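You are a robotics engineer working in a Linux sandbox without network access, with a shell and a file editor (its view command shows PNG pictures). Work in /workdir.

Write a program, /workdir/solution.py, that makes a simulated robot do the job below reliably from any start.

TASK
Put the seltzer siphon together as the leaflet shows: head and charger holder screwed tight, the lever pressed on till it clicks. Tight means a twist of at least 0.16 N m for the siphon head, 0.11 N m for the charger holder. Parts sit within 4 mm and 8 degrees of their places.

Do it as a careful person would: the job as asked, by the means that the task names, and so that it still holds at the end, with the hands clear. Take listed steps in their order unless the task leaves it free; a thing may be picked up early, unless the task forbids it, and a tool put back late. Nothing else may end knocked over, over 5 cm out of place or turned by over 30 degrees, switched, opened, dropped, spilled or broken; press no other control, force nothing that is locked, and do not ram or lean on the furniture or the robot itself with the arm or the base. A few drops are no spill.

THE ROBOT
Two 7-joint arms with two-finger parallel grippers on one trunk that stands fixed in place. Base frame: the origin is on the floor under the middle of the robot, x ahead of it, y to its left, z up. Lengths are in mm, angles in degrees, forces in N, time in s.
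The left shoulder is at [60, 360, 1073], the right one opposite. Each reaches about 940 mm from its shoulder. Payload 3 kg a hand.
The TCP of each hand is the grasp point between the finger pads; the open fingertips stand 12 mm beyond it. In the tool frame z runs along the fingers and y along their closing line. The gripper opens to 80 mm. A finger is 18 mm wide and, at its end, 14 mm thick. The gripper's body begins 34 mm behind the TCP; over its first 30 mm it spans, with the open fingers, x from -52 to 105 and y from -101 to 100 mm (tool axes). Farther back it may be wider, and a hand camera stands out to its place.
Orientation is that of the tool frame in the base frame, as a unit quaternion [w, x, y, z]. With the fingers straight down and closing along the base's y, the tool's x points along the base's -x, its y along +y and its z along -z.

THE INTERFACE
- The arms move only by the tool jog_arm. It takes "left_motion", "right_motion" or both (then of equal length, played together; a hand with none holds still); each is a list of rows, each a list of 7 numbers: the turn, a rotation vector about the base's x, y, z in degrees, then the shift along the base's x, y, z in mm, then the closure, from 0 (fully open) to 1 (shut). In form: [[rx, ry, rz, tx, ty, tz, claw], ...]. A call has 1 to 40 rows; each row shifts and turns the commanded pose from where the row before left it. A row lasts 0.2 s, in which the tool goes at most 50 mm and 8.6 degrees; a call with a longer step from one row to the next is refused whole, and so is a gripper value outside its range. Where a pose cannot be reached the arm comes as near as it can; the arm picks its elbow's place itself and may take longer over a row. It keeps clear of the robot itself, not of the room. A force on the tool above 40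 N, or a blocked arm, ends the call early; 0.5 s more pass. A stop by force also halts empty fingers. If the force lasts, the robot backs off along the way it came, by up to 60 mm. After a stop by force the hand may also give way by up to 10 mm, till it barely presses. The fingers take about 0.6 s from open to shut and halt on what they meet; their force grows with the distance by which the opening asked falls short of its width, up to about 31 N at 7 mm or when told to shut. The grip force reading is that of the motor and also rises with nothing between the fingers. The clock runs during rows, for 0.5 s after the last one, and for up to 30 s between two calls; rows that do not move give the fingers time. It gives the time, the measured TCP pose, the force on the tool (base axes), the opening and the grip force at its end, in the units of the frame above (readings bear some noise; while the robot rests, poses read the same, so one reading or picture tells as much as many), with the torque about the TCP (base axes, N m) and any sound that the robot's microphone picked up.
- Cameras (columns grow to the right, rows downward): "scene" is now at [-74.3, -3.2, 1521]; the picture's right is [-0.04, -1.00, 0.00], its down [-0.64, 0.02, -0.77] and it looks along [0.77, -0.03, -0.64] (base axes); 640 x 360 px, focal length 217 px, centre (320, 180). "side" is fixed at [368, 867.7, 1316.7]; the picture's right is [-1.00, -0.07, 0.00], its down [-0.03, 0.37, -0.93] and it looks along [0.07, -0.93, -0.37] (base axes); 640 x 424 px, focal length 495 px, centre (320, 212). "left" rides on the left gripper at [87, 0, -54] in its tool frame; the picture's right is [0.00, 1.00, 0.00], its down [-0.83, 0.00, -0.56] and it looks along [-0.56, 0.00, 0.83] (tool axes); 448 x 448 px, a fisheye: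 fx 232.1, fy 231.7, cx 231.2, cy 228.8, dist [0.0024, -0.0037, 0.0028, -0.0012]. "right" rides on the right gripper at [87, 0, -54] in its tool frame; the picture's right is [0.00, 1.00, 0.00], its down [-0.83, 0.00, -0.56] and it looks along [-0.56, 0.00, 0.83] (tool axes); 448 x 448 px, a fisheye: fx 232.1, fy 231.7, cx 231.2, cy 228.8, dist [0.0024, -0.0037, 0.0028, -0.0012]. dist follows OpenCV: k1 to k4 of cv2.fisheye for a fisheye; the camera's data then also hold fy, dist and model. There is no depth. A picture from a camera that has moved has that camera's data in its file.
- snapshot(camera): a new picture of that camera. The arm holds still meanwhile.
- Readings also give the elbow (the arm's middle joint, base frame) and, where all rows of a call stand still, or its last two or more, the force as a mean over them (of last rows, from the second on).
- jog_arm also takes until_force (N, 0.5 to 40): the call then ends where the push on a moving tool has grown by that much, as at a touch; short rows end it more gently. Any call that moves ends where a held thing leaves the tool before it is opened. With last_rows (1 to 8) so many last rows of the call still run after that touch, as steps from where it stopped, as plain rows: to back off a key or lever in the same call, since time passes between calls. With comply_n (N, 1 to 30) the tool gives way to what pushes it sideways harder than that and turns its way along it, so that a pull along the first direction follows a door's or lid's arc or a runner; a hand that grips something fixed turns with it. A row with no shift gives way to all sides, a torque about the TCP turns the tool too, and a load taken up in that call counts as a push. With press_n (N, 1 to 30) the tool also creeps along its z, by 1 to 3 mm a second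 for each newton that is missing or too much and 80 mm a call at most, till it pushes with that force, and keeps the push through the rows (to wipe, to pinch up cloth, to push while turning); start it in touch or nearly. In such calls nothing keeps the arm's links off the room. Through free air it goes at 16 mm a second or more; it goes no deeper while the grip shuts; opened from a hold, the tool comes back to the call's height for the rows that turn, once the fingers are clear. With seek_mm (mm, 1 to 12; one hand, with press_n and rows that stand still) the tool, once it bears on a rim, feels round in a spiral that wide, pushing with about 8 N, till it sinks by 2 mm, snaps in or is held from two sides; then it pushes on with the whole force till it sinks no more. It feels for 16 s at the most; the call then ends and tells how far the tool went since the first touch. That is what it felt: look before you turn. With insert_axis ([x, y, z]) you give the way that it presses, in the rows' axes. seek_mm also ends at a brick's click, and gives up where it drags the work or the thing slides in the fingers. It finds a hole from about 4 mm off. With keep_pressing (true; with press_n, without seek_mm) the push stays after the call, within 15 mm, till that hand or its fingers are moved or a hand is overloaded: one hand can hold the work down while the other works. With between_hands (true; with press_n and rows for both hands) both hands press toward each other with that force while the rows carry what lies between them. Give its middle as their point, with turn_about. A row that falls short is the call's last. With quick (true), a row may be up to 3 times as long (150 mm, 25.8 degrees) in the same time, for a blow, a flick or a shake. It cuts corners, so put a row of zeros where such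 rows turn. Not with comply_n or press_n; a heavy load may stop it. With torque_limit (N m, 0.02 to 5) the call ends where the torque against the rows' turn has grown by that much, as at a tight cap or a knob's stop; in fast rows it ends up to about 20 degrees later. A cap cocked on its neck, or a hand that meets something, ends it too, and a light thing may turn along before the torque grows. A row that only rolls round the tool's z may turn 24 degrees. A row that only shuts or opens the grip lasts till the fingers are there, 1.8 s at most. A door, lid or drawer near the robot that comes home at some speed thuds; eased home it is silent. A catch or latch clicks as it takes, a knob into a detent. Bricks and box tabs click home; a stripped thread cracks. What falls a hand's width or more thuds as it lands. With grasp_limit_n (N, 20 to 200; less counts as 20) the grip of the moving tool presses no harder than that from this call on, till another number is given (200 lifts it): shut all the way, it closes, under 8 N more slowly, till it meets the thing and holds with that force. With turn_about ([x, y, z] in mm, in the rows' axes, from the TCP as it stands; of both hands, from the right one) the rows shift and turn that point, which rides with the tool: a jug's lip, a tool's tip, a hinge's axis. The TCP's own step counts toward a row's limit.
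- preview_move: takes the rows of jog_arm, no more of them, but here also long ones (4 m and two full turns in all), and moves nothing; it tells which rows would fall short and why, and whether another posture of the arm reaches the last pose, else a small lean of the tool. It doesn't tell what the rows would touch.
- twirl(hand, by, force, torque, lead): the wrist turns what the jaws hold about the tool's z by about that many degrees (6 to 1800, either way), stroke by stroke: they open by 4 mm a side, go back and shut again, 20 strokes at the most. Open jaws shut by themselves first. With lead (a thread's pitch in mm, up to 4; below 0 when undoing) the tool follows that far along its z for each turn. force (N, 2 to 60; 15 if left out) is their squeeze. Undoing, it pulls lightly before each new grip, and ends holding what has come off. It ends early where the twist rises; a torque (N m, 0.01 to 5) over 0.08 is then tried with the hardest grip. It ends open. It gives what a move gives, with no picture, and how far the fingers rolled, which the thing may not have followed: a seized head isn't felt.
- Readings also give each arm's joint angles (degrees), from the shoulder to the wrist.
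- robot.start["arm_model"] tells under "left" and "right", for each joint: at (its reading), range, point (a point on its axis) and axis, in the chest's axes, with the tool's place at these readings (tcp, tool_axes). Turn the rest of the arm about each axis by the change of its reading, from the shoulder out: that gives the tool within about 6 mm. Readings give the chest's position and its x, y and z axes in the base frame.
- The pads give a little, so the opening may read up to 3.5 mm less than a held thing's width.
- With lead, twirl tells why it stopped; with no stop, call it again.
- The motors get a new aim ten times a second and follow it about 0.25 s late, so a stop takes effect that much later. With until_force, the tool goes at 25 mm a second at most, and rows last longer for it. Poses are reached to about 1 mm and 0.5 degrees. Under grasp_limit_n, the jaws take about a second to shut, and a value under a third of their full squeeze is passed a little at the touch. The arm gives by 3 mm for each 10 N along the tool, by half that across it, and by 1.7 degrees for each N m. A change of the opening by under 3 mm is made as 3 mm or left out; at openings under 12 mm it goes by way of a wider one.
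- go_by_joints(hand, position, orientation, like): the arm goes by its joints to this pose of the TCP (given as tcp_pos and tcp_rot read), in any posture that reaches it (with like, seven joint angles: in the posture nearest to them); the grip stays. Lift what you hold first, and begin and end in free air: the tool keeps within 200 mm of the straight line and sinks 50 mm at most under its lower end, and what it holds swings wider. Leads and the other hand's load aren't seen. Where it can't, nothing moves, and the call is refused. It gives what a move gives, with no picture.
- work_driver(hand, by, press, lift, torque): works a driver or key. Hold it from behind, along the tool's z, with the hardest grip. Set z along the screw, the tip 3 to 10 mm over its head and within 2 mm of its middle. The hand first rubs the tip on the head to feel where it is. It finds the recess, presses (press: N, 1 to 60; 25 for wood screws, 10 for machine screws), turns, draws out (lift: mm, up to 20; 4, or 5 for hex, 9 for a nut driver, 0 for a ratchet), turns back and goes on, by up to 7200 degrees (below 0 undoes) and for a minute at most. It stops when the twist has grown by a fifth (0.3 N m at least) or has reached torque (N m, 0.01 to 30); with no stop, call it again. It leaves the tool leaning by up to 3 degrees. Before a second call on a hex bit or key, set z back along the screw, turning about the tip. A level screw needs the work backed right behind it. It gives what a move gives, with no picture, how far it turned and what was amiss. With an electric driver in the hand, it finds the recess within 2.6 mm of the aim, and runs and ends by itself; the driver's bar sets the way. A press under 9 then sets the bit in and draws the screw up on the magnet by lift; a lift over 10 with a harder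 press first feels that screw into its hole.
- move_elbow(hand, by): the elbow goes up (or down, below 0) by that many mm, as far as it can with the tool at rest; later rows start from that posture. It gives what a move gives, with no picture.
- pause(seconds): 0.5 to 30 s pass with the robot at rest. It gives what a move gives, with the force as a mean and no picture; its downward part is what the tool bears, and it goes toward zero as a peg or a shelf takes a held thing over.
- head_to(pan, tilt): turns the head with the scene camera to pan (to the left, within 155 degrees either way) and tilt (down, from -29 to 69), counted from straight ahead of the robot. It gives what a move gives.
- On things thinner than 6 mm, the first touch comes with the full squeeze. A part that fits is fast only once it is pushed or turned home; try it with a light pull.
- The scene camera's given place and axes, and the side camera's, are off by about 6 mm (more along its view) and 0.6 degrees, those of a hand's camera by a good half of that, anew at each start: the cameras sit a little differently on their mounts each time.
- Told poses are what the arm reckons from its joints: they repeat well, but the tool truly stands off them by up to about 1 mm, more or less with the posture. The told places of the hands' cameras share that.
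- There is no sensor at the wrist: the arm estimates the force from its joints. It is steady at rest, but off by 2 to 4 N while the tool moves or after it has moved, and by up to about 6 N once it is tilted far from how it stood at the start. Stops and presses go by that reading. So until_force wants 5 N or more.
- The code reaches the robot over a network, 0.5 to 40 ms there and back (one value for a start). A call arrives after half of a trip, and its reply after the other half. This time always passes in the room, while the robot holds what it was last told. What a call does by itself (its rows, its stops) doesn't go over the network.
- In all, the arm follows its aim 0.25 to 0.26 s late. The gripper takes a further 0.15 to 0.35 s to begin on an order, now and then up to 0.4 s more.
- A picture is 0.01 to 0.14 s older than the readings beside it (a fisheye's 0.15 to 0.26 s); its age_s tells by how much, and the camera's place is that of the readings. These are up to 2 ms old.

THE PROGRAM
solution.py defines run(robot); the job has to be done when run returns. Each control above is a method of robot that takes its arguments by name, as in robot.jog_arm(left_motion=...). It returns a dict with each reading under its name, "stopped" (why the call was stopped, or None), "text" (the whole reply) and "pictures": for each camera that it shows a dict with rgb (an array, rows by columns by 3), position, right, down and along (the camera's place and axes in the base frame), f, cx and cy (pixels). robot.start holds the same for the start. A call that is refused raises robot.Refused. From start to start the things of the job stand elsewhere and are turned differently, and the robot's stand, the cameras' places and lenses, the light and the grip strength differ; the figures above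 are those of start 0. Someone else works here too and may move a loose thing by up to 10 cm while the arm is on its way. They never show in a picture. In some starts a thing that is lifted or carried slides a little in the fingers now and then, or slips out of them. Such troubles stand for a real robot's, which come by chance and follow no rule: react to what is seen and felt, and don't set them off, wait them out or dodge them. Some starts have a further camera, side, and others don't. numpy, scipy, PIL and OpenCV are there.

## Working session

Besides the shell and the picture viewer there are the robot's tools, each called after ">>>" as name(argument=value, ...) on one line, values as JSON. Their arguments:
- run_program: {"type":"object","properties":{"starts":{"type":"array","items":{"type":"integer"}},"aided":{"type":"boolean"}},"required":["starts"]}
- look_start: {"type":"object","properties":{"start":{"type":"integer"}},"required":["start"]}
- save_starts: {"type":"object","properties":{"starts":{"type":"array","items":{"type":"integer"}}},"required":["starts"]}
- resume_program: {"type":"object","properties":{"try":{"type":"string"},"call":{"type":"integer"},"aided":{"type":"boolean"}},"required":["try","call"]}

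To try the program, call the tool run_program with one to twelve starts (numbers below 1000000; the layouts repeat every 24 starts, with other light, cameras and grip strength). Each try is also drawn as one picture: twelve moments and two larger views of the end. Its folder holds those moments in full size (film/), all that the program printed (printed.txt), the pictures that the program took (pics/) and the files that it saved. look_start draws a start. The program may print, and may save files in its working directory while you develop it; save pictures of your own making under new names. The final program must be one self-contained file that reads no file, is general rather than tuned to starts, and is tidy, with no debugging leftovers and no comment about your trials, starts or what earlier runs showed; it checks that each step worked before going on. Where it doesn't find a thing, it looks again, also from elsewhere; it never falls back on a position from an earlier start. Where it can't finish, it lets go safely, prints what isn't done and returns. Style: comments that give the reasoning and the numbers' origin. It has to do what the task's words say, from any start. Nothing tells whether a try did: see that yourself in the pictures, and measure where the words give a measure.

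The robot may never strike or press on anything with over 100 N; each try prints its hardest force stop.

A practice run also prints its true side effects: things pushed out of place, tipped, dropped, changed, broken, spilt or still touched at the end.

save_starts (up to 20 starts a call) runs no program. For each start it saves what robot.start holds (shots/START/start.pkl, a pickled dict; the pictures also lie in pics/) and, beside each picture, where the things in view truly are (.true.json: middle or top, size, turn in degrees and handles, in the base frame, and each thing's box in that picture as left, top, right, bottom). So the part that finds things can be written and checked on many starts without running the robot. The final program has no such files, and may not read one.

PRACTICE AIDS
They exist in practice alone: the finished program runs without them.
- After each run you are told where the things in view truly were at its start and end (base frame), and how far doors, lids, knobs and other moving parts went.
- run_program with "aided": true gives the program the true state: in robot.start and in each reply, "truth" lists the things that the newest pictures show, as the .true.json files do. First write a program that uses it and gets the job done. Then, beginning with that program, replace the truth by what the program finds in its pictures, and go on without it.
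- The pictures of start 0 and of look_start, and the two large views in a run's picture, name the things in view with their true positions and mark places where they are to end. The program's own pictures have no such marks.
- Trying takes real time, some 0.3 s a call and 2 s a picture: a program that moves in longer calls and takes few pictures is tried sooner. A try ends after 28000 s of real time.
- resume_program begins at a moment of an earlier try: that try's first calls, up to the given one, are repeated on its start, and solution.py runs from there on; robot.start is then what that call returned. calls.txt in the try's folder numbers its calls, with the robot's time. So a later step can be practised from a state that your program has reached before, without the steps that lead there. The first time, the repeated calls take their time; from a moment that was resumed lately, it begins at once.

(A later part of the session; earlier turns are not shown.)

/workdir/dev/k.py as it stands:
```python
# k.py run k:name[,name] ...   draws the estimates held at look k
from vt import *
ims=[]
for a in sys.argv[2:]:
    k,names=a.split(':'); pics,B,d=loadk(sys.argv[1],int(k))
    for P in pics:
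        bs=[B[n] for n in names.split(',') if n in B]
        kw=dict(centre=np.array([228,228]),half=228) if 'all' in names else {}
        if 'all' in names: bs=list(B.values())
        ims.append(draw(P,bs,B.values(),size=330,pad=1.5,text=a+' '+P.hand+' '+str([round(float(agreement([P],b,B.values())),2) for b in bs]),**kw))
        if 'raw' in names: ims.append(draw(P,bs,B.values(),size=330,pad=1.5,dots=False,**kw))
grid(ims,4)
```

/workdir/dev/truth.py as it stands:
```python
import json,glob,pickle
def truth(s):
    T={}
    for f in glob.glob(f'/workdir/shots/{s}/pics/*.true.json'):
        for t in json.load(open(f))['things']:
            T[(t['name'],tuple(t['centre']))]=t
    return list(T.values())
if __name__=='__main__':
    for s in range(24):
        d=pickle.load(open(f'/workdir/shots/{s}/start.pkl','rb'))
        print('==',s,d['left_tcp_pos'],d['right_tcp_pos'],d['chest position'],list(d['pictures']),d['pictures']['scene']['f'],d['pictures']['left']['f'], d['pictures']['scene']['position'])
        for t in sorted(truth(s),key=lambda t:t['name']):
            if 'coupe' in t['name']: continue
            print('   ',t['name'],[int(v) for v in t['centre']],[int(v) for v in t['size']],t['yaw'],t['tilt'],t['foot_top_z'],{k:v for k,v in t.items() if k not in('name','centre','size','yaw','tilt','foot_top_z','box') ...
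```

>>> run_program(starts=[127,128,129,130,131,132,133,134,135,136,137,138], aided=true)

```text
start 127: the program ran to its end; ended at 784 s after 411 calls; force stops 0; side effects: none; picture: runs/039_start127/film.png
truly, at the start (base frame, mm): siphon body middle [720.0, -72.0, 819.0], turned -124.0 degrees; neck sleeve middle [799.0, 183.0, 779.0], turned -53.0 degrees; red seal middle [644.0, 91.0, 752.0], turned -108.0 degrees; riser tube middle [833.0, 139.0, 825.0], turned -53.0 degrees; soda charger middle [620.0, 12.0, 762.0], turned -113.0 degrees; siphon head middle [736.0, -220.0, 762.0], turned -149.0 degrees; siphon lever middle [726.0, -395.0, 738.0], turned 42.0 degrees; charger holder middle [852.0, -248.0, 746.0], turned 51.0 degrees; drying peg middle [644.0, 91.0, 743.0], turned -108.0 degrees; gold-rimmed coupe middle [735.0, 355.0, 774.0], turned -90.0 degrees; drying block middle [832.0, 139.0, 750.0], turned -53.0 degrees; gold-rimmed coupe middle [635.0, 450.0, 774.0], turned -90.0 degrees; gold-rimmed coupe middle [735.0, 450.0, 774.0], turned -90.0 degrees
truly, at the end (base frame, mm): siphon body middle [599.0, -101.0, 819.0], turned -79.0 degrees; neck sleeve middle [598.0, -102.0, 882.0], turned -30.0 degrees; red seal middle [598.0, -101.0, 914.0], turned -14.0 degrees; riser tube middle [599.0, -101.0, 846.0], turned -59.0 degrees; soda charger middle [614.0, -137.0, 950.0], turned -100.0 degrees; siphon head middle [587.0, -121.0, 928.0], turned -156.0 degrees; siphon lever middle [618.0, -92.0, 959.0], turned -157.0 degrees; charger holder middle [614.0, -137.0, 962.0], turned 107.0 degrees; gold-rimmed coupe middle [635.0, 450.0, 774.0], turned -90.0 degrees; gold-rimmed coupe middle [635.0, 545.0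, 774.0], turned -90.0 degrees; gold-rimmed coupe middle [735.0, 355.0, 774.0], turned -90.0 degrees; gold-rimmed coupe middle [735.0, 450.0, 774.0], turned -90.0 degrees; gold-rimmed coupe middle [735.0, 545.0, 774.0], turned -90.0 degrees; dark shelf ring middle [660.0, -600.0, 747.0], turned -90.0 degrees; shelf rest middle [660.0, -600.0, 736.0], turned -90.0 degrees
seal: the right hand didn't arrive: stopped in row 9 (right hand): the held thing left the tool; the commanded pose is now the measured one
lever: the lever isn't where it was
The siphon is put together.

start 128: the program ran to its end; ended at 768 s after 386 calls; force stops 0; side effects: none; picture: runs/039_start128/film.png
truly, at the start (base frame, mm): siphon body middle [649.0, -304.0, 819.0], turned 19.0 degrees; neck sleeve middle [768.0, 67.0, 779.0], turned -67.0 degrees; red seal middle [682.0, 49.0, 752.0], turned -84.0 degrees; riser tube middle [789.0, 17.0, 825.0], turned -67.0 degrees; soda charger middle [828.0, 151.0, 762.0], turned -146.0 degrees; siphon head middle [796.0, -277.0, 762.0], turned 94.0 degrees; siphon lever middle [685.0, -161.0, 738.0], turned 66.0 degrees; charger holder middle [776.0, -113.0, 746.0], turned 11.0 degrees; drying peg middle [682.0, 49.0, 743.0], turned -84.0 degrees; gold-rimmed coupe middle [735.0, 355.0, 774.0], turned -90.0 degrees; drying block middle [790.0, 17.0, 750.0], turned -67.0 degrees; gold-rimmed coupe middle [635.0, 450.0, 774.0], turned -90.0 degrees; gold-rimmed coupe middle [735.0, 450.0, 774.0], turned -90.0 degrees; gold-rimmed coupe middle [835.0, 450.0, 774.0], turned -90.0 degrees
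truly, at the end (base frame, mm): siphon body middle [604.0, -39.0, 819.0], turned 60.0 degrees; neck sleeve middle [604.0, -40.0, 882.0], turned -72.0 degrees; red seal middle [603.0, -40.0, 914.0], turned -32.0 degrees; riser tube middle [605.0, -40.0, 846.0], turned -68.0 degrees; soda charger middle [565.0, -40.0, 950.0], turned -123.0 degrees; siphon head middle [590.0, -20.0, 928.0], turned 91.0 degrees; siphon lever middle [604.0, -61.0, 959.0], turned 91.0 degrees; charger holder middle [564.0, -40.0, 962.0], turned 41.0 degrees; gold-rimmed coupe middle [635.0, 450.0, 774.0], turned -90.0 degrees; gold-rimmed coupe middle [635.0, 545.0, 774.0], turned -90.0 degrees; gold-rimmed coupe middle [735.0, 355.0, 774.0], turned -90.0 degrees; gold-rimmed coupe middle [735.0, 450.0, 774.0], turned -90.0 degrees; gold-rimmed coupe middle [735.0, 545.0, 774.0], turned -90.0 degrees; dark shelf ring middle [660.0, -600.0, 747.0], turned -90.0 degrees; shelf rest middle [660.0, -600.0, 736.0], turned -90.0 degrees
head: the head isn't where it was
The siphon is put together.

start 129: the program ran to its end; ended at 718 s after 373 calls; force stops 0; side effects: none; picture: runs/039_start129/film.png
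truly, at the start (base frame, mm): siphon body middle [613.0, 20.0, 819.0], turned 87.0 degrees; neck sleeve middle [884.0, 193.0, 779.0], turned -100.0 degrees; red seal middle [685.0, 70.0, 752.0], turned -87.0 degrees; riser tube middle [875.0, 138.0, 825.0], turned -100.0 degrees; soda charger middle [735.0, -68.0, 762.0], turned -179.0 degrees; siphon head middle [765.0, -149.0, 762.0], turned 96.0 degrees; siphon lever middle [681.0, -40.0, 738.0], turned 75.0 degrees; charger holder middle [646.0, -170.0, 746.0], turned -37.0 degrees; drying peg middle [685.0, 70.0, 743.0], turned -87.0 degrees; gold-rimmed coupe middle [735.0, 355.0, 774.0], turned -90.0 degrees; gold-rimmed coupe middle [635.0, 450.0, 774.0], turned -90.0 degrees
truly, at the end (base frame, mm): siphon body middle [638.0, -17.0, 819.0], turned 89.0 degrees; neck sleeve middle [638.0, -17.0, 882.0], turned -94.0 degrees; red seal middle [638.0, -17.0, 914.0], turned -94.0 degrees; riser tube middle [639.0, -17.0, 846.0], turned -98.0 degrees; soda charger middle [608.0, -42.0, 950.0], turned 160.0 degrees; siphon head middle [616.0, -11.0, 928.0], turned 130.0 degrees; siphon lever middle [652.0, -33.0, 959.0], turned 129.0 degrees; charger holder middle [608.0, -42.0, 962.0], turned -110.0 degrees; gold-rimmed coupe middle [635.0, 450.0, 774.0], turned -90.0 degrees; gold-rimmed coupe middle [635.0, 545.0, 774.0], turned -90.0 degrees; gold-rimmed coupe middle [735.0, 355.0, 774.0], turned -90.0 degrees; gold-rimmed coupe middle [735.0, 450.0, 774.0], turned -90.0 degrees; gold-rimmed coupe middle [735.0, 545.0, 774.0], turned -90.0 degrees; dark shelf ring middle [660.0, -600.0, 747.0], turned -90.0 degrees; shelf rest middle [660.0, -600.0, 736.0], turned -90.0 degrees
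truly, parts that move: light switch rocker turns from -7 (shut) to 7 (open) degrees: 7 at the start, 7 to 7 on the way, 7 at the end
head: the head isn't where it was
The siphon is put together.

start 130: the program ran to its end; ended at 644 s after 341 calls; force stops 0; side effects: none; picture: runs/039_start130/film.png
truly, at the start (base frame, mm): siphon body middle [792.0, -173.0, 819.0], turned -55.0 degrees; neck sleeve middle [897.0, 142.0, 779.0], turned -87.0 degrees; red seal middle [670.0, 16.0, 752.0], turned -50.0 degrees; riser tube middle [899.0, 87.0, 825.0], turned -87.0 degrees; soda charger middle [806.0, -94.0, 762.0], turned -158.0 degrees; siphon head middle [760.0, -408.0, 762.0], turned 163.0 degrees; siphon lever middle [747.0, -70.0, 738.0], turned -109.0 degrees; charger holder middle [655.0, -269.0, 746.0], turned -66.0 degrees; drying peg middle [670.0, 16.0, 743.0], turned -50.0 degrees; gold-rimmed coupe middle [785.0, 305.0, 774.0], turned -90.0 degrees; gold-rimmed coupe middle [685.0, 400.0, 774.0], turned -90.0 degrees; drying block middle [899.0, 87.0, 750.0], turned -87.0 degrees
truly, at the end (base frame, mm): siphon body middle [664.0, 102.0, 819.0], turned -15.0 degrees; neck sleeve middle [664.0, 102.0, 882.0], turned -110.0 degrees; red seal middle [664.0, 101.0, 914.0], turned -51.0 degrees; riser tube middle [665.0, 100.0, 846.0], turned -84.0 degrees; soda charger middle [654.0, 63.0, 950.0], turned -85.0 degrees; siphon head middle [642.0, 93.0, 928.0], turned 165.0 degrees; siphon lever middle [685.0, 96.0, 959.0], turned 166.0 degrees; charger holder middle [654.0, 63.0, 962.0], turned -115.0 degrees; gold-rimmed coupe middle [685.0, 400.0, 774.0], turned -90.0 degrees; gold-rimmed coupe middle [685.0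, 495.0, 774.0], turned -90.0 degrees; gold-rimmed coupe middle [785.0, 400.0, 774.0], turned -90.0 degrees; gold-rimmed coupe middle [785.0, 305.0, 774.0], turned -90.0 degrees; gold-rimmed coupe middle [785.0, 495.0, 774.0], turned -90.0 degrees
The siphon is put together.

start 131: the program ran to its end; ended at 637 s after 332 calls; force stops 0; side effects: none; picture: runs/039_start131/film.png
truly, at the start (base frame, mm): siphon body middle [773.0, -188.0, 819.0], turned -16.0 degrees; neck sleeve middle [771.0, 63.0, 779.0], turned -87.0 degrees; red seal middle [631.0, -161.0, 752.0], turned -117.0 degrees; riser tube middle [774.0, 8.0, 825.0], turned -87.0 degrees; soda charger middle [830.0, -269.0, 762.0], turned -20.0 degrees; siphon head middle [709.0, -462.0, 762.0], turned -144.0 degrees; siphon lever middle [630.0, -330.0, 738.0], turned -164.0 degrees; charger holder middle [725.0, -305.0, 746.0], turned 148.0 degrees; drying peg middle [631.0, -161.0, 743.0], turned -117.0 degrees; drying block middle [774.0, 8.0, 750.0], turned -87.0 degrees; gold-rimmed coupe middle [735.0, 255.0, 774.0], turned -90.0 degrees; gold-rimmed coupe middle [635.0, 350.0, 774.0], turned -90.0 degrees; dark shelf ring middle [660.0, -700.0, 747.0], turned -90.0 degrees
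truly, at the end (base frame, mm): siphon body middle [639.0, -1.0, 819.0], turned 27.0 degrees; neck sleeve middle [640.0, -1.0, 882.0], turned -124.0 degrees; red seal middle [639.0, 0.0, 914.0], turned -141.0 degrees; riser tube middle [639.0, 0.0, 847.0], turned -91.0 degrees; siphon head middle [661.0, -11.0, 928.0], turned -61.0 degrees; siphon lever middle [629.0, 18.0, 959.0], turned -59.0 degrees; charger holder middle [674.0, 18.0, 962.0], turned -131.0 degrees; gold-rimmed coupe middle [635.0, 445.0, 774.0], turned -90.0 degrees; gold-rimmed coupe middle [635.0, 350.0, 774.0], turned -90.0 degrees; gold-rimmed coupe middle [735.0, 445.0, 774.0], turned -90.0 degrees; gold-rimmed coupe middle [735.0, 350.0, 774.0], turned -90.0 degrees; gold-rimmed coupe middle [735.0, 255.0, 774.0], turned -90.0 degrees; drying peg middle [631.0, -161.0, 743.0], turned -117.0 degrees
The siphon is put together.

start 132: the program ran to its end; ended at 799 s after 440 calls; force stops 0; side effects: ss lever is still touched; picture: runs/039_start132/film.png
truly, at the start (base frame, mm): siphon body middle [633.0, -67.0, 819.0], turned 149.0 degrees; neck sleeve middle [844.0, 221.0, 779.0], turned -69.0 degrees; red seal middle [765.0, 150.0, 752.0], turned -111.0 degrees; riser tube middle [864.0, 170.0, 825.0], turned -69.0 degrees; soda charger middle [612.0, 60.0, 762.0], turned 4.0 degrees; siphon head middle [747.0, -119.0, 762.0], turned -6.0 degrees; siphon lever middle [649.0, -197.0, 738.0], turned -134.0 degrees; charger holder middle [794.0, -255.0, 746.0], turned 88.0 degrees; dark shelf ring middle [660.0, -500.0, 747.0], turned -90.0 degrees; shelf rest middle [660.0, -500.0, 736.0], turned -90.0 degrees; gold-rimmed coupe middle [735.0,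 455.0, 774.0], turned -90.0 degrees
truly, at the end (base frame, mm): siphon body middle [647.0, -174.0, 761.0], turned -164.0 degrees; neck sleeve middle [665.0, -236.0, 760.0], turned 14.0 degrees; red seal middle [673.0, -267.0, 759.0], turned -13.0 degrees; riser tube middle [654.0, -201.0, 757.0], turned 14.0 degrees; soda charger middle [612.0, 60.0, 762.0], turned 4.0 degrees; siphon head middle [700.0, -273.0, 765.0], turned 16.0 degrees; siphon lever middle [513.0, -403.0, 1068.0], turned 167.0 degrees; charger holder middle [794.0, -255.0, 746.0], turned 88.0 degrees; gold-rimmed coupe middle [635.0, 550.0, 774.0], turned -90.0 degrees; dark shelf ring middle [660.0, -500.0, 747.0], turned -90.0 degrees; gold-rimmed coupe middle [735.0, 455.0, 774.0], turned -90.0 degrees; shelf rest middle [660.0, -500.0, 736.0], turned -90.0 degrees; gold-rimmed coupe middle [735.0, 550.0, 774.0], turned -90.0 degrees; gold-rimmed coupe middle [635.0, 645.0, 774.0], turned -90.0 degrees
lever: the bottle isn't where it was
lever: the bottle is nowhere to be seen
lever: the bottle is nowhere to be seen
lever: the bottle is nowhere to be seen
lever: the bottle is nowhere to be seen
lever: the bottle is nowhere to be seen
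lever: the bottle is nowhere to be seen
The hands aren't clear: there is no room to lay the lever down
Not done: press the lever on; put the charger in; set the holder on; screw the holder tight; see that all sits in its place

start 133: the program ran to its end; ended at 640 s after 335 calls; force stops 0; side effects: none; picture: runs/039_start133/film.png
truly, at the start (base frame, mm): siphon body middle [807.0, -132.0, 819.0], turned 164.0 degrees; neck sleeve middle [772.0, 200.0, 779.0], turned -89.0 degrees; red seal middle [596.0, -9.0, 752.0], turned -90.0 degrees; riser tube middle [773.0, 145.0, 825.0], turned -89.0 degrees; soda charger middle [707.0, 149.0, 762.0], turned 46.0 degrees; siphon head middle [641.0, -222.0, 762.0], turned 84.0 degrees; siphon lever middle [776.0, -19.0, 738.0], turned 143.0 degrees; charger holder middle [770.0, -231.0, 746.0], turned 134.0 degrees; gold-rimmed coupe middle [735.0, 355.0, 774.0], turned -90.0 degrees; gold-rimmed coupe middle [635.0, 450.0, 774.0], turned -90.0 degrees; drying block middle [773.0, 145.0, 750.0], turned -89.0 degrees; gold-rimmed coupe middle [735.0, 450.0, 774.0], turned -90.0 degrees; gold-rimmed coupe middle [835.0, 450.0, 774.0], turned -90.0 degrees; drying peg middle [596.0, -9.0, 743.0], turned -90.0 degrees
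truly, at the end (base frame, mm): siphon body middle [602.0, 182.0, 819.0], turned -165.0 degrees; neck sleeve middle [603.0, 182.0, 882.0], turned -127.0 degrees; red seal middle [602.0, 183.0, 914.0], turned -126.0 degrees; riser tube middle [603.0, 182.0, 846.0], turned -123.0 degrees; soda charger middle [564.0, 190.0, 950.0], turned 23.0 degrees; siphon head middle [593.0, 203.0, 928.0], turned 77.0 degrees; siphon lever middle [598.0, 161.0, 959.0], turned 77.0 degrees; charger holder middle [564.0, 190.0, 962.0], turned -63.0 degrees; gold-rimmed coupe middle [635.0, 450.0, 774.0], turned -90.0 degrees; gold-rimmed coupe middle [635.0, 545.0, 774.0], turned -90.0 degrees; gold-rimmed coupe middle [735.0, 355.0, 774.0], turned -90.0 degrees; gold-rimmed coupe middle [735.0, 450.0, 774.0], turned -90.0 degrees; gold-rimmed coupe middle [735.0, 545.0, 774.0], turned -90.0 degrees; dark shelf ring middle [660.0, -600.0, 747.0], turned -90.0 degrees; shelf rest middle [660.0, -600.0, 736.0], turned -90.0 degrees
The siphon is put together.

start 134: the program ran to its end; ended at 699 s after 375 calls; force stops 0; side effects: none; picture: runs/039_start134/film.png
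truly, at the start (base frame, mm): siphon body middle [621.0, 118.0, 819.0], turned 99.0 degrees; neck sleeve middle [797.0, 295.0, 779.0], turned -76.0 degrees; red seal middle [778.0, 106.0, 752.0], turned -79.0 degrees; riser tube middle [811.0, 241.0, 825.0], turned -76.0 degrees; soda charger middle [815.0, 7.0, 762.0], turned 176.0 degrees; siphon head middle [798.0, -132.0, 762.0], turned -14.0 degrees; siphon lever middle [644.0, -54.0, 738.0], turned 97.0 degrees; charger holder middle [679.0, 36.0, 746.0], turned -29.0 degrees; gold-rimmed coupe middle [735.0, 455.0, 774.0], turned -90.0 degrees; gold-rimmed coupe middle [635.0, 550.0, 774.0], turned -90.0 degrees; dark shelf ring middle [660.0, -500.0, 747.0], turned -90.0 degrees; gold-rimmed coupe middle [735.0, 550.0, 774.0], turned -90.0 degrees; shelf rest middle [660.0, -500.0, 736.0], turned -90.0 degrees
truly, at the end (base frame, mm): siphon body middle [620.0, -62.0, 819.0], turned 100.0 degrees; neck sleeve middle [619.0, -62.0, 882.0], turned -78.0 degrees; red seal middle [619.0, -62.0, 914.0], turned -78.0 degrees; riser tube middle [620.0, -63.0, 846.0], turned -103.0 degrees; soda charger middle [610.0, -24.0, 950.0], turned 173.0 degrees; siphon head middle [635.0, -44.0, 928.0], turned 14.0 degrees; siphon lever middle [599.0, -68.0, 959.0], turned 15.0 degrees; charger holder middle [610.0, -24.0, 962.0], turned 125.0 degrees; gold-rimmed coupe middle [635.0, 550.0, 774.0], turned -90.0 degrees; dark shelf ring middle [660.0, -500.0, 747.0], turned -90.0 degrees; gold-rimmed coupe middle [735.0, 455.0, 774.0], turned -90.0 degrees; shelf rest middle [660.0, -500.0, 736.0], turned -90.0 degrees; gold-rimmed coupe middle [735.0, 550.0, 774.0], turned -90.0 degrees; gold-rimmed coupe middle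 [635.0, 645.0, 774.0], turned -90.0 degrees
The siphon is put together.

start 135: the program ran to its end; ended at 655 s after 348 calls; force stops 0; side effects: none; picture: runs/039_start135/film.png
truly, at the start (base frame, mm): siphon body middle [609.0, 29.0, 819.0], turned 158.0 degrees; neck sleeve middle [829.0, 264.0, 779.0], turned -110.0 degrees; red seal middle [688.0, 117.0, 752.0], turned -123.0 degrees; riser tube middle [810.0, 213.0, 825.0], turned -110.0 degrees; soda charger middle [741.0, -28.0, 762.0], turned 37.0 degrees; siphon head middle [666.0, -334.0, 762.0], turned 151.0 degrees; siphon lever middle [626.0, -127.0, 738.0], turned 175.0 degrees; charger holder middle [827.0, 41.0, 746.0], turned 137.0 degrees; gold-rimmed coupe middle [735.0, 455.0, 774.0], turned -90.0 degrees; dark shelf ring middle [660.0, -500.0, 747.0], turned -90.0 degrees; shelf rest middle [660.0, -500.0, 736.0], turned -90.0 degrees; gold-rimmed coupe middle [635.0, 550.0, 774.0], turned -90.0 degrees; gold-rimmed coupe middle [735.0, 550.0, 774.0], turned -90.0 degrees; drying block middle [810.0, 213.0, 750.0], turned -110.0 degrees; drying peg middle [688.0, 117.0, 743.0], turned -123.0 degrees; pale shelf ring middle [840.0, -500.0, 747.0], turned -90.0 degrees
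truly, at the end (base frame, mm): siphon body middle [598.0, 4.0, 819.0], turned 154.0 degrees; neck sleeve middle [598.0, 4.0, 882.0], turned -119.0 degrees; red seal middle [597.0, 5.0, 914.0], turned -125.0 degrees; riser tube middle [597.0, 4.0, 846.0], turned -132.0 degrees; soda charger middle [617.0, -31.0, 950.0], turned 52.0 degrees; siphon head middle [588.0, -17.0, 928.0], turned -152.0 degrees; siphon lever middle [617.0, 14.0, 959.0], turned -152.0 degrees; charger holder middle [617.0, -31.0, 962.0], turned 88.0 degrees; gold-rimmed coupe middle [635.0, 550.0, 774.0], turned -90.0 degrees; dark shelf ring middle [660.0, -500.0, 747.0], turned -90.0 degrees; gold-rimmed coupe middle [735.0, 455.0, 774.0], turned -90.0 degrees; shelf rest middle [660.0, -500.0, 736.0], turned -90.0 degrees; gold-rimmed coupe middle [735.0, 550.0, 774.0], turned -90.0 degrees; gold-rimmed coupe middle [635.0, 645.0, 774.0], turned -90.0 degrees
lever: the right hand didn't arrive: stopped in row 3 (right hand): the arm was blocked (forearm on something outside); the commanded pose is now the measured one
The siphon is put together.

start 136: the program ran to its end; ended at 832 s after 415 calls; force stops 0; side effects: none; picture: runs/039_start136/film.png
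truly, at the start (base frame, mm): siphon body middle [781.0, -71.0, 819.0], turned 165.0 degrees; neck sleeve middle [796.0, 211.0, 779.0], turned -79.0 degrees; red seal middle [678.0, 145.0, 752.0], turned -96.0 degrees; riser tube middle [807.0, 157.0, 825.0], turned -79.0 degrees; soda charger middle [581.0, 72.0, 762.0], turned -16.0 degrees; siphon head middle [660.0, -35.0, 762.0], turned 110.0 degrees; siphon lever middle [648.0, -269.0, 738.0], turned -58.0 degrees; charger holder middle [875.0, -104.0, 746.0], turned -174.0 degrees; drying peg middle [678.0, 145.0, 743.0], turned -96.0 degrees; gold-rimmed coupe middle [735.0, 405.0, 774.0], turned -90.0 degrees; drying block middle [807.0, 158.0, 750.0], turned -79.0 degrees; gold-rimmed coupe middle [635.0, 500.0, 774.0], turned -90.0 degrees
truly, at the end (base frame, mm): siphon body middle [714.0, 42.0, 819.0], turned -159.0 degrees; neck sleeve middle [714.0, 42.0, 882.0], turned -96.0 degrees; red seal middle [715.0, 42.0, 914.0], turned -93.0 degrees; riser tube middle [715.0, 42.0, 846.0], turned -89.0 degrees; soda charger middle [674.0, 42.0, 950.0], turned -30.0 degrees; siphon head middle [700.0, 61.0, 928.0], turned 91.0 degrees; siphon lever middle [714.0, 21.0, 959.0], turned 91.0 degrees; charger holder middle [674.0, 42.0, 962.0], turned -149.0 degrees; gold-rimmed coupe middle [635.0, 500.0, 774.0], turned -90.0 degrees; gold-rimmed coupe middle [735.0, 405.0, 774.0], turned -90.0 degrees; gold-rimmed coupe middle [635.0, 595.0, 774.0], turned -90.0 degrees; gold-rimmed coupe middle [735.0, 500.0, 774.0], turned -90.0 degrees; dark shelf ring middle [660.0, -550.0, 747.0], turned -90.0 degrees; shelf rest middle [660.0, -550.0, 736.0], turned -90.0 degrees; gold-rimmed coupe middle [735.0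, 595.0, 774.0], turned -90.0 degrees
head: the right hand didn't arrive: stopped in row 11 (right hand): the held thing left the tool; the commanded pose is now the measured one
head: the part has slipped out of the fingers
The siphon is put together.

start 137: the program ran to its end; ended at 764 s after 391 calls; force stops 0; side effects: none; picture: runs/039_start137/film.png
truly, at the start (base frame, mm): siphon body middle [721.0, -8.0, 819.0], turned -86.0 degrees; neck sleeve middle [825.0, -33.0, 779.0], turned -87.0 degrees; red seal middle [672.0, -161.0, 752.0], turned -73.0 degrees; riser tube middle [828.0, -88.0, 825.0], turned -87.0 degrees; soda charger middle [806.0, 62.0, 762.0], turned 103.0 degrees; siphon head middle [800.0, -602.0, 762.0], turned -127.0 degrees; siphon lever middle [766.0, -170.0, 738.0], turned -83.0 degrees; charger holder middle [752.0, -266.0, 746.0], turned -102.0 degrees; gold-rimmed coupe middle [635.0, 250.0, 774.0], turned -90.0 degrees; gold-rimmed coupe middle [735.0, 155.0, 774.0], turned -90.0 degrees; gold-rimmed coupe middle [735.0, 250.0, 774.0], turned -90.0 degrees; gold-rimmed coupe middle [635.0, 345.0, 774.0], turned -90.0 degrees; gold-rimmed coupe middle [735.0, 345.0, 774.0], turned -90.0 degrees; gold-rimmed coupe middle [835.0, 250.0, 774.0], turned -90.0 degrees; drying peg middle [672.0, -161.0, 743.0], turned -73.0 degrees; gold-rimmed coupe middle [835.0, 345.0, 774.0], turned -90.0 degrees
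truly, at the end (base frame, mm): siphon body middle [616.0, -63.0, 819.0], turned -89.0 degrees; neck sleeve middle [616.0, -63.0, 882.0], turned -93.0 degrees; red seal middle [615.0, -61.0, 914.0], turned -82.0 degrees; riser tube middle [616.0, -62.0, 846.0], turned -111.0 degrees; soda charger middle [639.0, -95.0, 950.0], turned 95.0 degrees; siphon head middle [608.0, -85.0, 928.0], turned -145.0 degrees; siphon lever middle [633.0, -50.0, 959.0], turned -144.0 degrees; charger holder middle [638.0, -95.0, 962.0], turned 88.0 degrees; gold-rimmed coupe middle [635.0, 345.0, 774.0], turned -90.0 degrees; gold-rimmed coupe middle [635.0, 250.0, 774.0], turned -90.0 degrees; gold-rimmed coupe middle [735.0, 345.0, 774.0], turned -90.0 degrees; gold-rimmed coupe middle [735.0, 250.0, 774.0], turned -90.0 degrees
tube: the right hand didn't arrive: stopped in row 7 (right hand): the held thing left the tool; the commanded pose is now the measured one
holder: the holder isn't where it was
The siphon is put together.

start 138: the program ran to its end; ended at 791 s after 442 calls; force stops 0; side effects: none; picture: runs/039_start138/film.png
truly, at the start (base frame, mm): siphon body middle [658.0, 66.0, 819.0], turned 74.0 degrees; neck sleeve middle [812.0, 189.0, 779.0], turned -80.0 degrees; red seal middle [739.0, 145.0, 752.0], turned -104.0 degrees; riser tube middle [822.0, 135.0, 825.0], turned -80.0 degrees; soda charger middle [775.0, 16.0, 762.0], turned -93.0 degrees; siphon head middle [697.0, -265.0, 762.0], turned 176.0 degrees; siphon lever middle [730.0, -132.0, 738.0], turned -171.0 degrees; charger holder middle [809.0, -61.0, 746.0], turned 70.0 degrees; gold-rimmed coupe middle [735.0, 455.0, 774.0], turned -90.0 degrees; gold-rimmed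 coupe middle [635.0, 550.0, 774.0], turned -90.0 degrees; gold-rimmed coupe middle [735.0, 550.0, 774.0], turned -90.0 degrees; drying peg middle [739.0, 145.0, 743.0], turned -104.0 degrees; gold-rimmed coupe middle [635.0, 645.0, 774.0], turned -90.0 degrees; gold-rimmed coupe middle [835.0, 550.0, 774.0], turned -90.0 degrees
truly, at the end (base frame, mm): siphon body middle [599.0, 22.0, 819.0], turned 62.0 degrees; neck sleeve middle [600.0, 22.0, 882.0], turned -88.0 degrees; red seal middle [600.0, 23.0, 914.0], turned -117.0 degrees; riser tube middle [600.0, 22.0, 846.0], turned -119.0 degrees; soda charger middle [775.0, 16.0, 762.0], turned -93.0 degrees; siphon head middle [578.0, 32.0, 928.0], turned 119.0 degrees; siphon lever middle [612.0, 5.0, 959.0], turned 128.0 degrees; charger holder middle [809.0, -61.0, 746.0], turned 70.0 degrees; gold-rimmed coupe middle [635.0, 550.0, 774.0], turned -90.0 degrees; dark shelf ring middle [660.0, -500.0, 747.0], turned -90.0 degrees; gold-rimmed coupe middle [735.0, 455.0, 774.0], turned -90.0 degrees; shelf rest middle [660.0, -500.0, 736.0], turned -90.0 degrees; gold-rimmed coupe middle [735.0, 550.0, 774.0], turned -90.0 degrees; gold-rimmed coupe middle [635.0, 645.0, 774.0], turned -90.0 degrees
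lever: the bottle isn't where it was
lever: no free way for the right hand
lever: the lever doesn't sit in its place
lever: the lever doesn't sit in its place
lever: the lever doesn't sit in its place
lever: the lever doesn't sit in its place
lever: the lever doesn't sit in its place
Not done: press the lever on; put the charger in; set the holder on; screw the holder tight; see that all sits in its place
```

```bash
cd /workdir/runs; for s in 132 135 138; do echo == $s; grep -B3 -A7 -m1 "PRINT lever" 039_start$s/log.txt | cut -c1-250; done
```

```text
== 132
c239 t410  sight k48 head err[-2.2  0.4  0.3] dyaw -1.0 | lever err[-1.3 -3.1 26. ] dyaw 7.9 lean 13.0/44 slid [ 7.5 -0.   9.8 -0.2  9.9  0.7] [0.93, 0.44, 0.41, 0.43, 0.18, 0.36, 0.42]
c242 t412  sight k49 head err[-1.1  1.   0.3] dyaw -1.0 lean 0.0/2 | lever err[-4.6  0.5 24.5] dyaw 11.9 lean 0.3/56 slid [ 7.7  0.1  8.4 -0.1  9.7  1.5] [0.69, 0.38, 0.36, 0.39, 0.41, 0.27, 0.44]
c245 t414  sight k50 head err[-1.1  1.8  0.3] dyaw -1.3 lean 0.0/4 | lever err[-4.1  1.  23.6] dyaw 10.9 lean 0.2/56 slid [ 7.7  0.1  8.4 -0.1  9.7  1.5] [0.35]
c245 t414 PRINT lever: the bottle isn't where it was
c247 t415    ! r None thud F [1.4, 1.4, -0.5] 
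c280 t486 survey k62 missing ['bottle'] edge 534.0 strangers 14504 bottle err[-16.3  86.   57.8] lean 0.0/90; rack@[864.2 168.7 730. ]; peg@[763.7 150.1 730. ]; head err[-47.4 176.2 163.3] dyaw -74.3 lean 0.0/90; holder err[-1.7 -2.  -0.4] lean 90.0/
c280 t486 PRINT lever: the bottle is nowhere to be seen
c312 t549 survey k74 missing ['bottle'] edge 534.0 strangers 14504 bottle err[-15.7  84.5  57.8] lean 0.0/90; rack@[864.  168.8 730. ]; peg@[763.7 150.1 730. ]; head err[-46.8 174.9 163.3] dyaw -74.0 lean 0.0/90; holder err[-1.9 -2.  -0.4] lean 90.0/
c312 t549 PRINT lever: the bottle is nowhere to be seen
c344 t611 survey k86 missing ['bottle'] edge 534.0 strangers 14504 bottle err[-15.4  76.   57.8] lean 0.0/90; rack@[863.9 169.2 730. ]; peg@[763.7 150.1 730. ]; head err[-46.5 166.1 163.3] dyaw -74.3 lean 0.0/90; holder err[-2.1 -1.5 -0.4] lean 90.0/
c344 t611 PRINT lever: the bottle is nowhere to be seen
== 135
c201 t370  confirm k39 r lever err[-1.1  0.1  0.5] dyaw -0.2 [0.91]
c203 t373 take lever right cost 3.6 at [ 606.5 -124.8  746.4   -5.2    0.1   23.6] op 18.1 41.7
c205 t374    ! r stopped in row 3 (right hand): the arm was blocked (forearm on something outside); the commanded pose is now t  F [-2.8, 0.9, 1.2] 
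c205 t375 PRINT lever: the right hand didn't arrive: stopped in row 3 (right hand): the arm was blocked (forearm on something outside); the commanded pose is now the measured one
c217 t400 survey k43 missing [] edge 538.0 strangers 15530 bottle err[-0.8 -1.3 -0.2]; rack@[810.3 211.7 730. ]; peg@[688.3 115.1 730. ]; head err[-0.9 -1.6  0.3] dyaw -0.9; holder err[ 0.4 -1.6 -0.4] lean 90.0/90; charger err[-0.3 -0.8  0.4]; lever 
c221 t415  sight k44 head err[-0.1 -1.1  0.3] dyaw 0.3 | lever err[-0.7 -0.5  0. ] dyaw 0.2 slid [ 0.5  0.   0.2  0.  -0.1 -0.9] [0.92, 0.69, 0.69, 0.66, 0.71, 0.57, 0.65]
c225 t419  sight k45 head err[-0.2 -1.2  0.3] dyaw 1.0 | lever err[-0.9 -0.7  0.1] dyaw 0.2 slid [ 0.6  0.  -0.   0.  -0.4 -0.7] [0.89, 0.71, 0.71, 0.7, 0.69, 0.64, 0.65]
c227 t420    ! r stopped in row 20 (right hand): the force on the tool changed by as much as was asked; the commanded pose now  snap F [-0.7, 1.4, 1.3] 
c227 t424  sank [np.float64(0.3)] at [599.3   4.2 967.   31.    0.1  23. ] op 18.1
c231 t428  sight k46 head err[-0.4 -0.4  0.3] dyaw 1.1 |  [0.89]
c231 t428  inspect lever err[-1.3  0.  -0.5] dyaw 0.1 True off [-0.   0.3 -1. ] turn 0.6 [0.85]
== 138
c230 t407  sight k47 head err[-1.4  0.1 -0.7] dyaw 0.8 lean 0.0/1 | lever err[  1.3  -0.1 -15. ] dyaw 9.9 lean 2.1/44 slid [ 3.9 -0.   4.1 -0.5  6.9 -9.2] [0.71, 0.41, 0.37, 0.37, 0.36, 0.36, 0.34]
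c233 t408  sight k48 head err[-2.5 -0.6 -0.7] dyaw 0.6 lean 0.0/2 | lever err[ -0.1   0.9 -14. ] dyaw 8.5 lean 1.9/42 slid [ 4.8 -0.4  3.5 -0.7  8.7 -9.5] [0.47, 0.44, 0.45, 0.43, 0.36, 0.4, 0.32]
c236 t410  sight k49 head err[-2.7  0.8 -0.7] dyaw 0.8 lean 0.0/3 | lever err[  0.    1.8 -14.2] dyaw 8.6 lean 0.5/41 slid [ 4.8 -0.4  3.5 -0.7  8.7 -9.5] [0.4]
c236 t410 PRINT lever: the bottle isn't where it was
c250 t440 survey k53 missing [] edge 538.0 strangers 14993 bottle err[-0.7  0.6 -0.2]; rack@[821.7 134.5 730. ]; peg@[737.5 144.5 730. ]; head err[-0.9 -0.1  0.3] dyaw -0.2; holder err[-1.4 -0.6 -0.4] lean 90.0/90; charger err[-0.5 -0.   0.4]; lever 
c254 t456  sight k54 head err[-1.8 -0.7  0.3] dyaw -0.4 | lever err[  2.9  -2.4 -13.6] dyaw 10.4 lean 0.8/41 slid [ 0.3 -0.5  4.8 -0.6  9.5 -7.4] [0.96, 0.4, 0.36, 0.37, 0.38, 0.35, 0.37]
c258 t459  sight k55 head err[-1.8 -0.7  0.3] dyaw 0.4 | lever err[  3.6  -1.8 -13.2] dyaw 11.6 lean 0.1/40 slid [ 0.6 -0.3  4.8 -0.5  9.5 -5.8] [0.97, 0.39, 0.43, 0.4, 0.37, 0.41, 0.26]
c260 t461    ! r stopped in row 12 (right hand): the force on the tool changed by as much as was asked; the commanded pose now   F [-0.2, -0.4, -0.3] 
c260 t464  sank [np.float64(13.9)] at [602.4  21.8 972.9 124.2  -1.4  -9.8] op 18.2
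c262 t464  sight k56 head err[-1.9  0.2  0.3] dyaw 0.7 | lever err[ 3.1  0.  -4.1] dyaw 12.6 lean 25.0/40 slid [-3.8 -0.4  7.  -2.  34.7 -4.1] [0.96, 0.37, 0.43, 0.42, 0.29, 0.46, 0.25]
c265 t465  sight k57 head err[-1.8 -0.7  0.3] dyaw 0.3 | lever err[ 3.1 -0.1 -4. ] dyaw 12.9 lean 24.9/40 slid [-3.8 -0.5  7.1 -1.9 34.6 -3.8] [0.97, 0.43, 0.42, 0.33, 0.08, 0.37, 0.08]
```

```bash
cd /workdir/runs; for s in 132 138; do echo == $s; grep -A9 -m1 "take lever" 039_start$s/log.txt | cut -c1-250; done; echo; grep -A40 "^c265" 039_start138/log.txt | grep -v survey | cut -c1-220 | head -24; cat ../dev/k2.py; cat ../dev/vt.py
```

```text
== 132
c201 t375 take lever right cost 1.4 at [ 633.8 -212.3  745.5   46.6    0.1  -11.9] op 18.2 25.9
c206 t386  sight k38 head err[-1.1  0.6  0.3] dyaw -1.0 | lever err[-1.7  1.2 -0.7] dyaw -0.3 lean 0.9/0 slid [ 0.8  0.  -0.1  0.1 -0.9 -0.4] [0.97, 0.61, 0.62, 0.63, 0.62, 0.43, 0.28]
c210 t390  sight k39 head err[-1.3  0.9  0.3] dyaw -1.0 | lever err[-0.4  0.5 -1.1] dyaw 0.4 lean 1.4/1 slid [ 2.6  0.1  0.4  0.1 -2.5 -0.3] [0.96, 0.36, 0.36, 0.24, 0.35, 0.38, 0.32]
c213 t391  sight k40 head err[-0.6  2.9  0.3] dyaw -1.0 | lever err[ 0.4 -0.7 -0.2] dyaw -0.0 lean 0.5/3 slid [ 3.6  0.2  0.6  0.2 -3.1 -0.2] [0.9, 0.34, 0.19, 0.21, 0.37, 0.35, 0.31]
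c216 t392  sight k41 head err[-1.3  1.6  0.3] dyaw -1.1 | lever err[ 3.8 -7.4  8.9] dyaw 0.3 lean 0.7/3 slid [11.   0.2 11.1  0.2 -3.6  0.1] [0.96, 0.31, 0.4, 0.38, 0.24, 0.34, 0.34]
c219 t394  sight k42 head err[-0.9  1.   0.3] dyaw -1.1 | lever err[ 4.7 -7.8  7.6] dyaw 0.1 lean 1.0/4 slid [11.6  0.3 10.2  0.2 -4.6  0.5] [0.97, 0.37, 0.28, 0.13, 0.41, 0.12, 0.35]
c221 t395    ! r stopped in row 18 (right hand): the force on the tool changed by as much as was asked; the commanded pose now   F [-0.3, 0.6, 4.8] 
c221 t399  sank [np.float64(10.3)] at [626.3 -55.5 966.5 122.6   0.3 -16.6] op 18.2
c223 t399  sight k43 head err[-1.6  1.9  0.3] dyaw -1.3 | lever err[-0.  -4.3 23. ] dyaw 7.6 lean 1.7/43 slid [10.8  0.2 11.9  0.2 -2.9 -0. ] [0.95, 0.41, 0.41, 0.35, 0.45, 0.43, 0.31]
c226 t401  sight k44 head err[-1.8  1.5  0.3] dyaw -1.3 | lever err[-0.2 -4.2 23. ] dyaw 6.7 lean 2.1/43 slid [10.6 -0.1 11.6  0.3 -2.6 -0.9] [0.93, 0.43, 0.38, 0.38, 0.46, 0.41, 0.23]
== 138
c198 t372 take lever right cost 0.9 at [ 708.2 -135.9  744.4  189.3   -0.    -0.2] op 18.2 32.2
c203 t384  sight k39 head err[-1.5  0.   0.3] dyaw -0.3 | lever err[-0.2 -0.8 -0.4] dyaw 0.6 lean 0.4/1 slid [ 0.3  0.  -0.9 -0.  -0.  -0.8] [0.97, 0.76, 0.76, 0.62, 0.75, 0.57, 0.65]
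c207 t387  sight k40 head err[-1.6 -0.2  0.3] dyaw -0.4 | lever err[ 1.  -4.8  1.7] dyaw 0.6 lean 3.3/0 slid [-4.2  0.1  2.4  0.  -3.3 -0.8] [0.97, 0.54, 0.61, 0.58, 0.61, 0.48, 0.51]
c210 t388  sight k41 head err[-1.3 -0.4  0.3] dyaw -0.4 | lever err[ 1.2 -3.9  0.6] dyaw 0.1 lean 1.2/3 slid [-3.1  0.1  1.8  0.1 -4.4 -0.7] [0.95, 0.61, 0.6, 0.6, 0.59, 0.48, 0.5]
c212 t390    ! r stopped in row 23 (right hand): the force on the tool changed by as much as was asked; the commanded pose now   F [-2.1, -1.2, 2.6] 
c212 t395  sank [np.float64(1.1)] at [596.9  29.6 963.1 119.4  -0.9   4. ] op 18.2
c214 t395  sight k42 head err[-2.1 -0.8 -0.7] dyaw -0.9 lean 0.0/1 | lever err[  7.4  -8.6 -17.1] dyaw 19.6 lean 2.6/53 slid [-1.6  0.3  5.4  0.2 -6.5 -3.9] [0.94, 0.42, 0.37, 0.46, 0.45, 0.39, 0.21]
c217 t397  sight k43 head err[-1.5 -1.5  0.3] dyaw -0.6 | lever err[  6.9 -11.7 -16.8] dyaw 16.5 lean 5.6/53 slid [-3.2  0.5  7.   0.5 -9.6 -7. ] [0.97, 0.43, 0.49, 0.42, 0.36, 0.41, 0.34]
c220 t399  sight k44 head err[-1.6 -1.1  0.3] dyaw -0.4 | lever err[  8.4 -10.  -15.4] dyaw 17.8 lean 1.0/58 slid [-1.7  0.4  6.4  0.4 -8.3 -6.5] [0.95, 0.39, 0.45, 0.41, 0.43, 0.42, 0.36]
c222 t400    ! r stopped in row 11 (right hand): the force on the tool changed by as much as was asked; the commanded pose now   F [-1.4, -1.9, -0.5] 

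c265 t465  sight k57 head err[-1.8 -0.7  0.3] dyaw 0.3 | lever err[ 3.1 -0.1 -4. ] dyaw 12.9 lean 24.9/40 slid [-3.8 -0.5  7.1 -1.9 34.6 -3.8] [0.97, 0.43, 0.42, 0.33, 0.08, 0.37, 0.08]
c268 t469  sight k58 head err[-3.2  0.8  0.3] dyaw 0.7 | lever err[-2.2  8.1  3.1] dyaw 9.0 lean 23.5/15 slid [-1.9 -0.5  5.3 -2.7 58.2 -4. ] [0.91, 0.32, 0.43, 0.42, 0.41, 0.51, 0.37]
c271 t472  sight k59 head err[-2.1 -0.   0.3] dyaw 0.2 | lever err[0.  5.7 6.6] dyaw 11.4 lean 0.7/9 slid [-2.2 -0.2  6.  -1.8 59.  -2.3] [0.8, 0.42, 0.39, 0.39, 0.38, 0.38, 0.37]
c273 t474    ! r stopped in row 12 (right hand): the force on the tool changed by as much as was asked; the commanded pose now   F [0.1, -0.4, 3.1] 
c273 t477  sank [np.float64(9.4)] at [602.1  18.4 965.4 120.9   0.4 -59.1] op 18.2
c275 t477  sight k60 head err[-1.4 -0.8  0.3] dyaw -0.9 | lever err[ 3.1  2.7 -0.6] dyaw 14.4 lean 25.6/25 slid [-2.5 -0.   5.5  0.4 33.5 -0.7] [0.84, 0.31, 0.31, 0.33, 0.32, 0.34, 0.5]
c278 t478  sight k61 head err[-1.8 -0.5  0.3] dyaw -0.4 | lever err[3.1 2.9 0.4] dyaw 14.3 lean 24.2/25 slid [-2.2 -0.1  5.3  0.4 34.5 -0.6] [0.8, 0.47, 0.49, 0.49, 0.42, 0.09, 0.33]
c281 t482  sight k62 head err[-2.  -0.3  0.3] dyaw -0.5 | lever err[3.3 2.9 0.8] dyaw 12.7 lean 2.0/1 slid [-2.4 -0.1  5.6  0.4 36.7 -0.6] [0.95, 0.61, 0.59, 0.58, 0.36, 0.13, 0.43]
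c283 t483    ! r stopped in row 15 (right hand): the force on the tool changed by as much as was asked; the commanded pose now   F [0.5, -1.3, 5.0] 
c283 t487  sank [np.float64(7.5)] at [598.5  20.4 965.7 118.7  -0.4 -36.8] op 18.2
c285 t487  sight k63 head err[-2.   0.3  0.3] dyaw 0.1 | lever err[3.7 2.7 0.8] dyaw 13.2 lean 0.3/2 slid [-2.5 -0.1  5.5  0.5 37.  -0.5] [0.92, 0.51, 0.51, 0.45, 0.54, 0.19, 0.43]
c287 t490 PRINT lever: no free way for the right hand
c316 t552  sight k72 head err[ 0.8 -0.9  0.3] dyaw 0.3 |  [0.95]
c316 t552  inspect lever err[-2.2 -2.3  0.5] dyaw -8.7 lean 0.0/6 True off [ 0.4 -0.8  0.4] turn 0.7 [0.69]
c318 t554    ! l stopped in row 20 (left hand): the force on the tool changed by as much as was asked; the commanded pose now l snap F [0.0, 0.2, 3.1] 
c318 t558  sank [] at [601.4  21.  978.9 -20.1  -0.3  -0.1] op 0.0
c322 t562  sight k73 head err[-0.4 -0.2  0.3] dyaw -0.1 |  [0.97]
c322 t562  inspect lever err[ 0.1 -0.4 -1.8] dyaw -1.5 False off [ 0.2 -0.1 -1.4] turn 7.5 [0.79]
c322 t562 PRINT lever: the lever doesn't sit in its place
c350 t620  sight k82 head err[ 1.  -0.9  0.3] dyaw -0.3 |  [0.95]
c350 t620  inspect lever err[ 1.6 -1.2 -2. ] dyaw -0.2 False off [-0.  -0.4 -1.5] turn 9.1 [0.86]
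c352 t620  sight k83 head err[ 1.1 -0.7  0.3] dyaw -0.4 |  [0.95]
c352 t620  inspect lever err[ 1.7 -1.  -2. ] dyaw 0.2 False off [-0.1 -0.4 -1.5] turn 9.6 [0.85]
c352 t620 PRINT lever: the lever doesn't sit in its place
# k2.py run:k:name[,name|all|raw] ...   like k.py but over several runs
from vt import *
ims=[]
for a in sys.argv[1:]:
    run,k,names=a.split(':'); pics,B,d=loadk(run.replace('s','_start'),int(k))
    for P in pics:
        bs=[B[n] for n in names.split(',') if n in B]
        kw=dict(centre=np.array([228,228]),half=228) if 'all' in names else {}
        ims.append(draw(P,bs or list(B.values()),B.values(),size=300,pad=1.5,text=a+' '+P.hand[0]+' '+str([round(float(agreement([P],b,B.values())),2) for b in bs]),**kw))
        if 'raw' in names: ims.append(draw(P,bs or list(B.values()),B.values(),size=300,pad=1.5,dots=False,**kw))
grid(ims,4)
# test helpers: load the sources, stored pictures and truth
import sys,glob,pickle,time; sys.path.insert(0,'/workdir/dev')
for _f in sorted(glob.glob('/workdir/src/*.py')): exec(compile(open(_f).read(),_f,'exec'))
from geo import hcat,vcat
from truth import truth
np.set_printoptions(precision=2,suppress=True,linewidth=170)
def rpose(r,h):
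    q=r[h+'_tcp_rot']; T=shift(*r[h+'_tcp_pos']); T[:3,:3]=Rotation.from_quat([*q[1:],q[0]]).as_matrix(); return T
def cpose(p):
    T=shift(*p['position']); T[:3,:3]=Rotation.from_matrix(np.c_[p['right'],p['down'],p['along']]).as_matrix(); return T
def loadpics(files):
    told={};mounts={};out=[]
    for f in files:
        d=pickle.load(open(f,'rb')); r=d['read']; p=d['pic']
        if p.get('model')!='fisheye': continue
        C=cpose(p); h=min(HANDS,key=lambda h:length(carried(rpose(r,h),[87,0,-54])-C[:3,3]))
        if h not in told: told[h]=inverse(rpose(r,h))@C; mounts[h]=Body(None,told[h].copy(),h)
        tools={k:Body(None,rpose(r,k)) for k in HANDS}; tools[h].pose=C@inverse(told[h])
        P=Picture(p,h,mounts[h],tools,{k:r[k+'_opening'] or -1.8 for k in HANDS},np.array([90,85,82.])); P.truth=d['truth']; P.file=f; out.append(P)
    return out,mounts,told
NAMES={'siphon body':'bottle','neck sleeve':'sleeve','red seal':'seal','riser tube':'tube','siphon head':'head','siphon lever':'lever','soda charger':'charger','charger holder':'holder'}
def true_bodies(things):
    B={}
    if isinstance(things,dict): things=things['things']
    for t in things:
        k=NAMES.get(t['name'])
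        if not k: continue
        T=shift(*t['centre'])@turn(z=t['yaw'])
        if t['tilt']>45: T=T@turn(y=90)
        T=T@shift(z=-t['size'][2]/2)
        if k=='head': T=T@shift(-19,-14)
        if k=='lever': T=T@shift(21.5)
        if t['tilt']<2: T[2,3]=t['foot_top_z'][0]
        B[k]=Body(SHAPES[k],T)
    if 'tube' in B and B['tube'].pose[2,3]<740 and 'sleeve' in B and B['sleeve'].pose[2,3]<760:
        p=B['tube'].pose[:3,3]; B['rack']=Body(SHAPES['rack'],shift(p[0],p[1],TABLE)@turn(z=heading(B['tube'].pose[:3,0])))
    if 'seal' in B and B['seal'].pose[2,3]<760: B['peg']=Body(SHAPES['peg'],shift(*B['seal'].pose[:2,3],TABLE))
    return B
def draw(P,bodies,others=(),size=300,pad=1.25,centre=None,half=None,gam=.65,dots=True,text=''):
    O=[Outline(P,b,[*bodies,*others]) for b in bodies]
    px=np.vstack([o.pixels for o in O])
    if centre is None:
        if not len(px): return np.zeros((size,size,3),np.uint8)
        centre=(px.min(0)+px.max(0))/2; half=max(12,(px.max(0)-px.min(0)).max()/2*pad)
    S=size/(2*half); M=np.array([[-S,0,size/2+S*centre[0]],[0,-S,size/2+S*centre[1]]])
    im=cv2.warpAffine(np.ascontiguousarray(P.data['rgb'][:,:,::-1]),M,(size,size),flags=cv2.INTER_CUBIC)
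    im=(255*(im/255.)**gam).astype(np.uint8)
    if dots:
        for o in O:
            for u,b in zip(o.pixels@M[:,:2].T+M[:,2],o.border):
                cv2.circle(im,tuple(np.round(u*16).astype(int)),10,(0,255,0) if b else (255,0,255),-1,cv2.LINE_AA,4)
    cv2.putText(im,text,(2,12),0,.42,(0,255,255))
    return im
def grid(ims,cols,out='/workdir/dev/v.png'):
    cv2.imwrite(out,vcat([hcat(ims[i:i+cols]) for i in range(0,len(ims),cols)]))
def six(T): return np.r_[T[:3,3],turn_between(np.eye(4),T)]
def loadk(run,*ks):
    """pictures and things as the program had them at its look number k"""
    d0=sorted(glob.glob('/workdir/runs/'+run+'*'),key=len)[0]; pics=[]; mounts=None
    for k in ks[::-1]:
        d=pickle.load(open(f'{d0}/k{k:03d}.pkl','rb'))
        if mounts is None: mounts={h:Body(None,m,h) for h,m in d['mounts'].items()}; last=d
        tools={h:Body(None,T) for h,T in d['tools'].items()}
        pics=[Picture(p,h,mounts[h],tools,d['open'],d.get('greys',{}).get(h,np.array([90,85,82.]))) for h,p in d['pics']]+pics
    return pics,{k:Body(SHAPES[k],T,h) for k,(T,h) in last['things'].items()},last
MOUNT = camera_pose({"position": (87, 0, -54), "right": (0, 1, 0), "down": (-0.83, 0, -0.56), "along": (-0.56, 0, 0.83)})
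```

```bash
cd /workdir/dev; python3 k2.py 039s132:39:lever,raw 039s132:41:lever,raw 039s138:40:lever,raw 039s138:41:lever,raw
```

```text
(no output)
```

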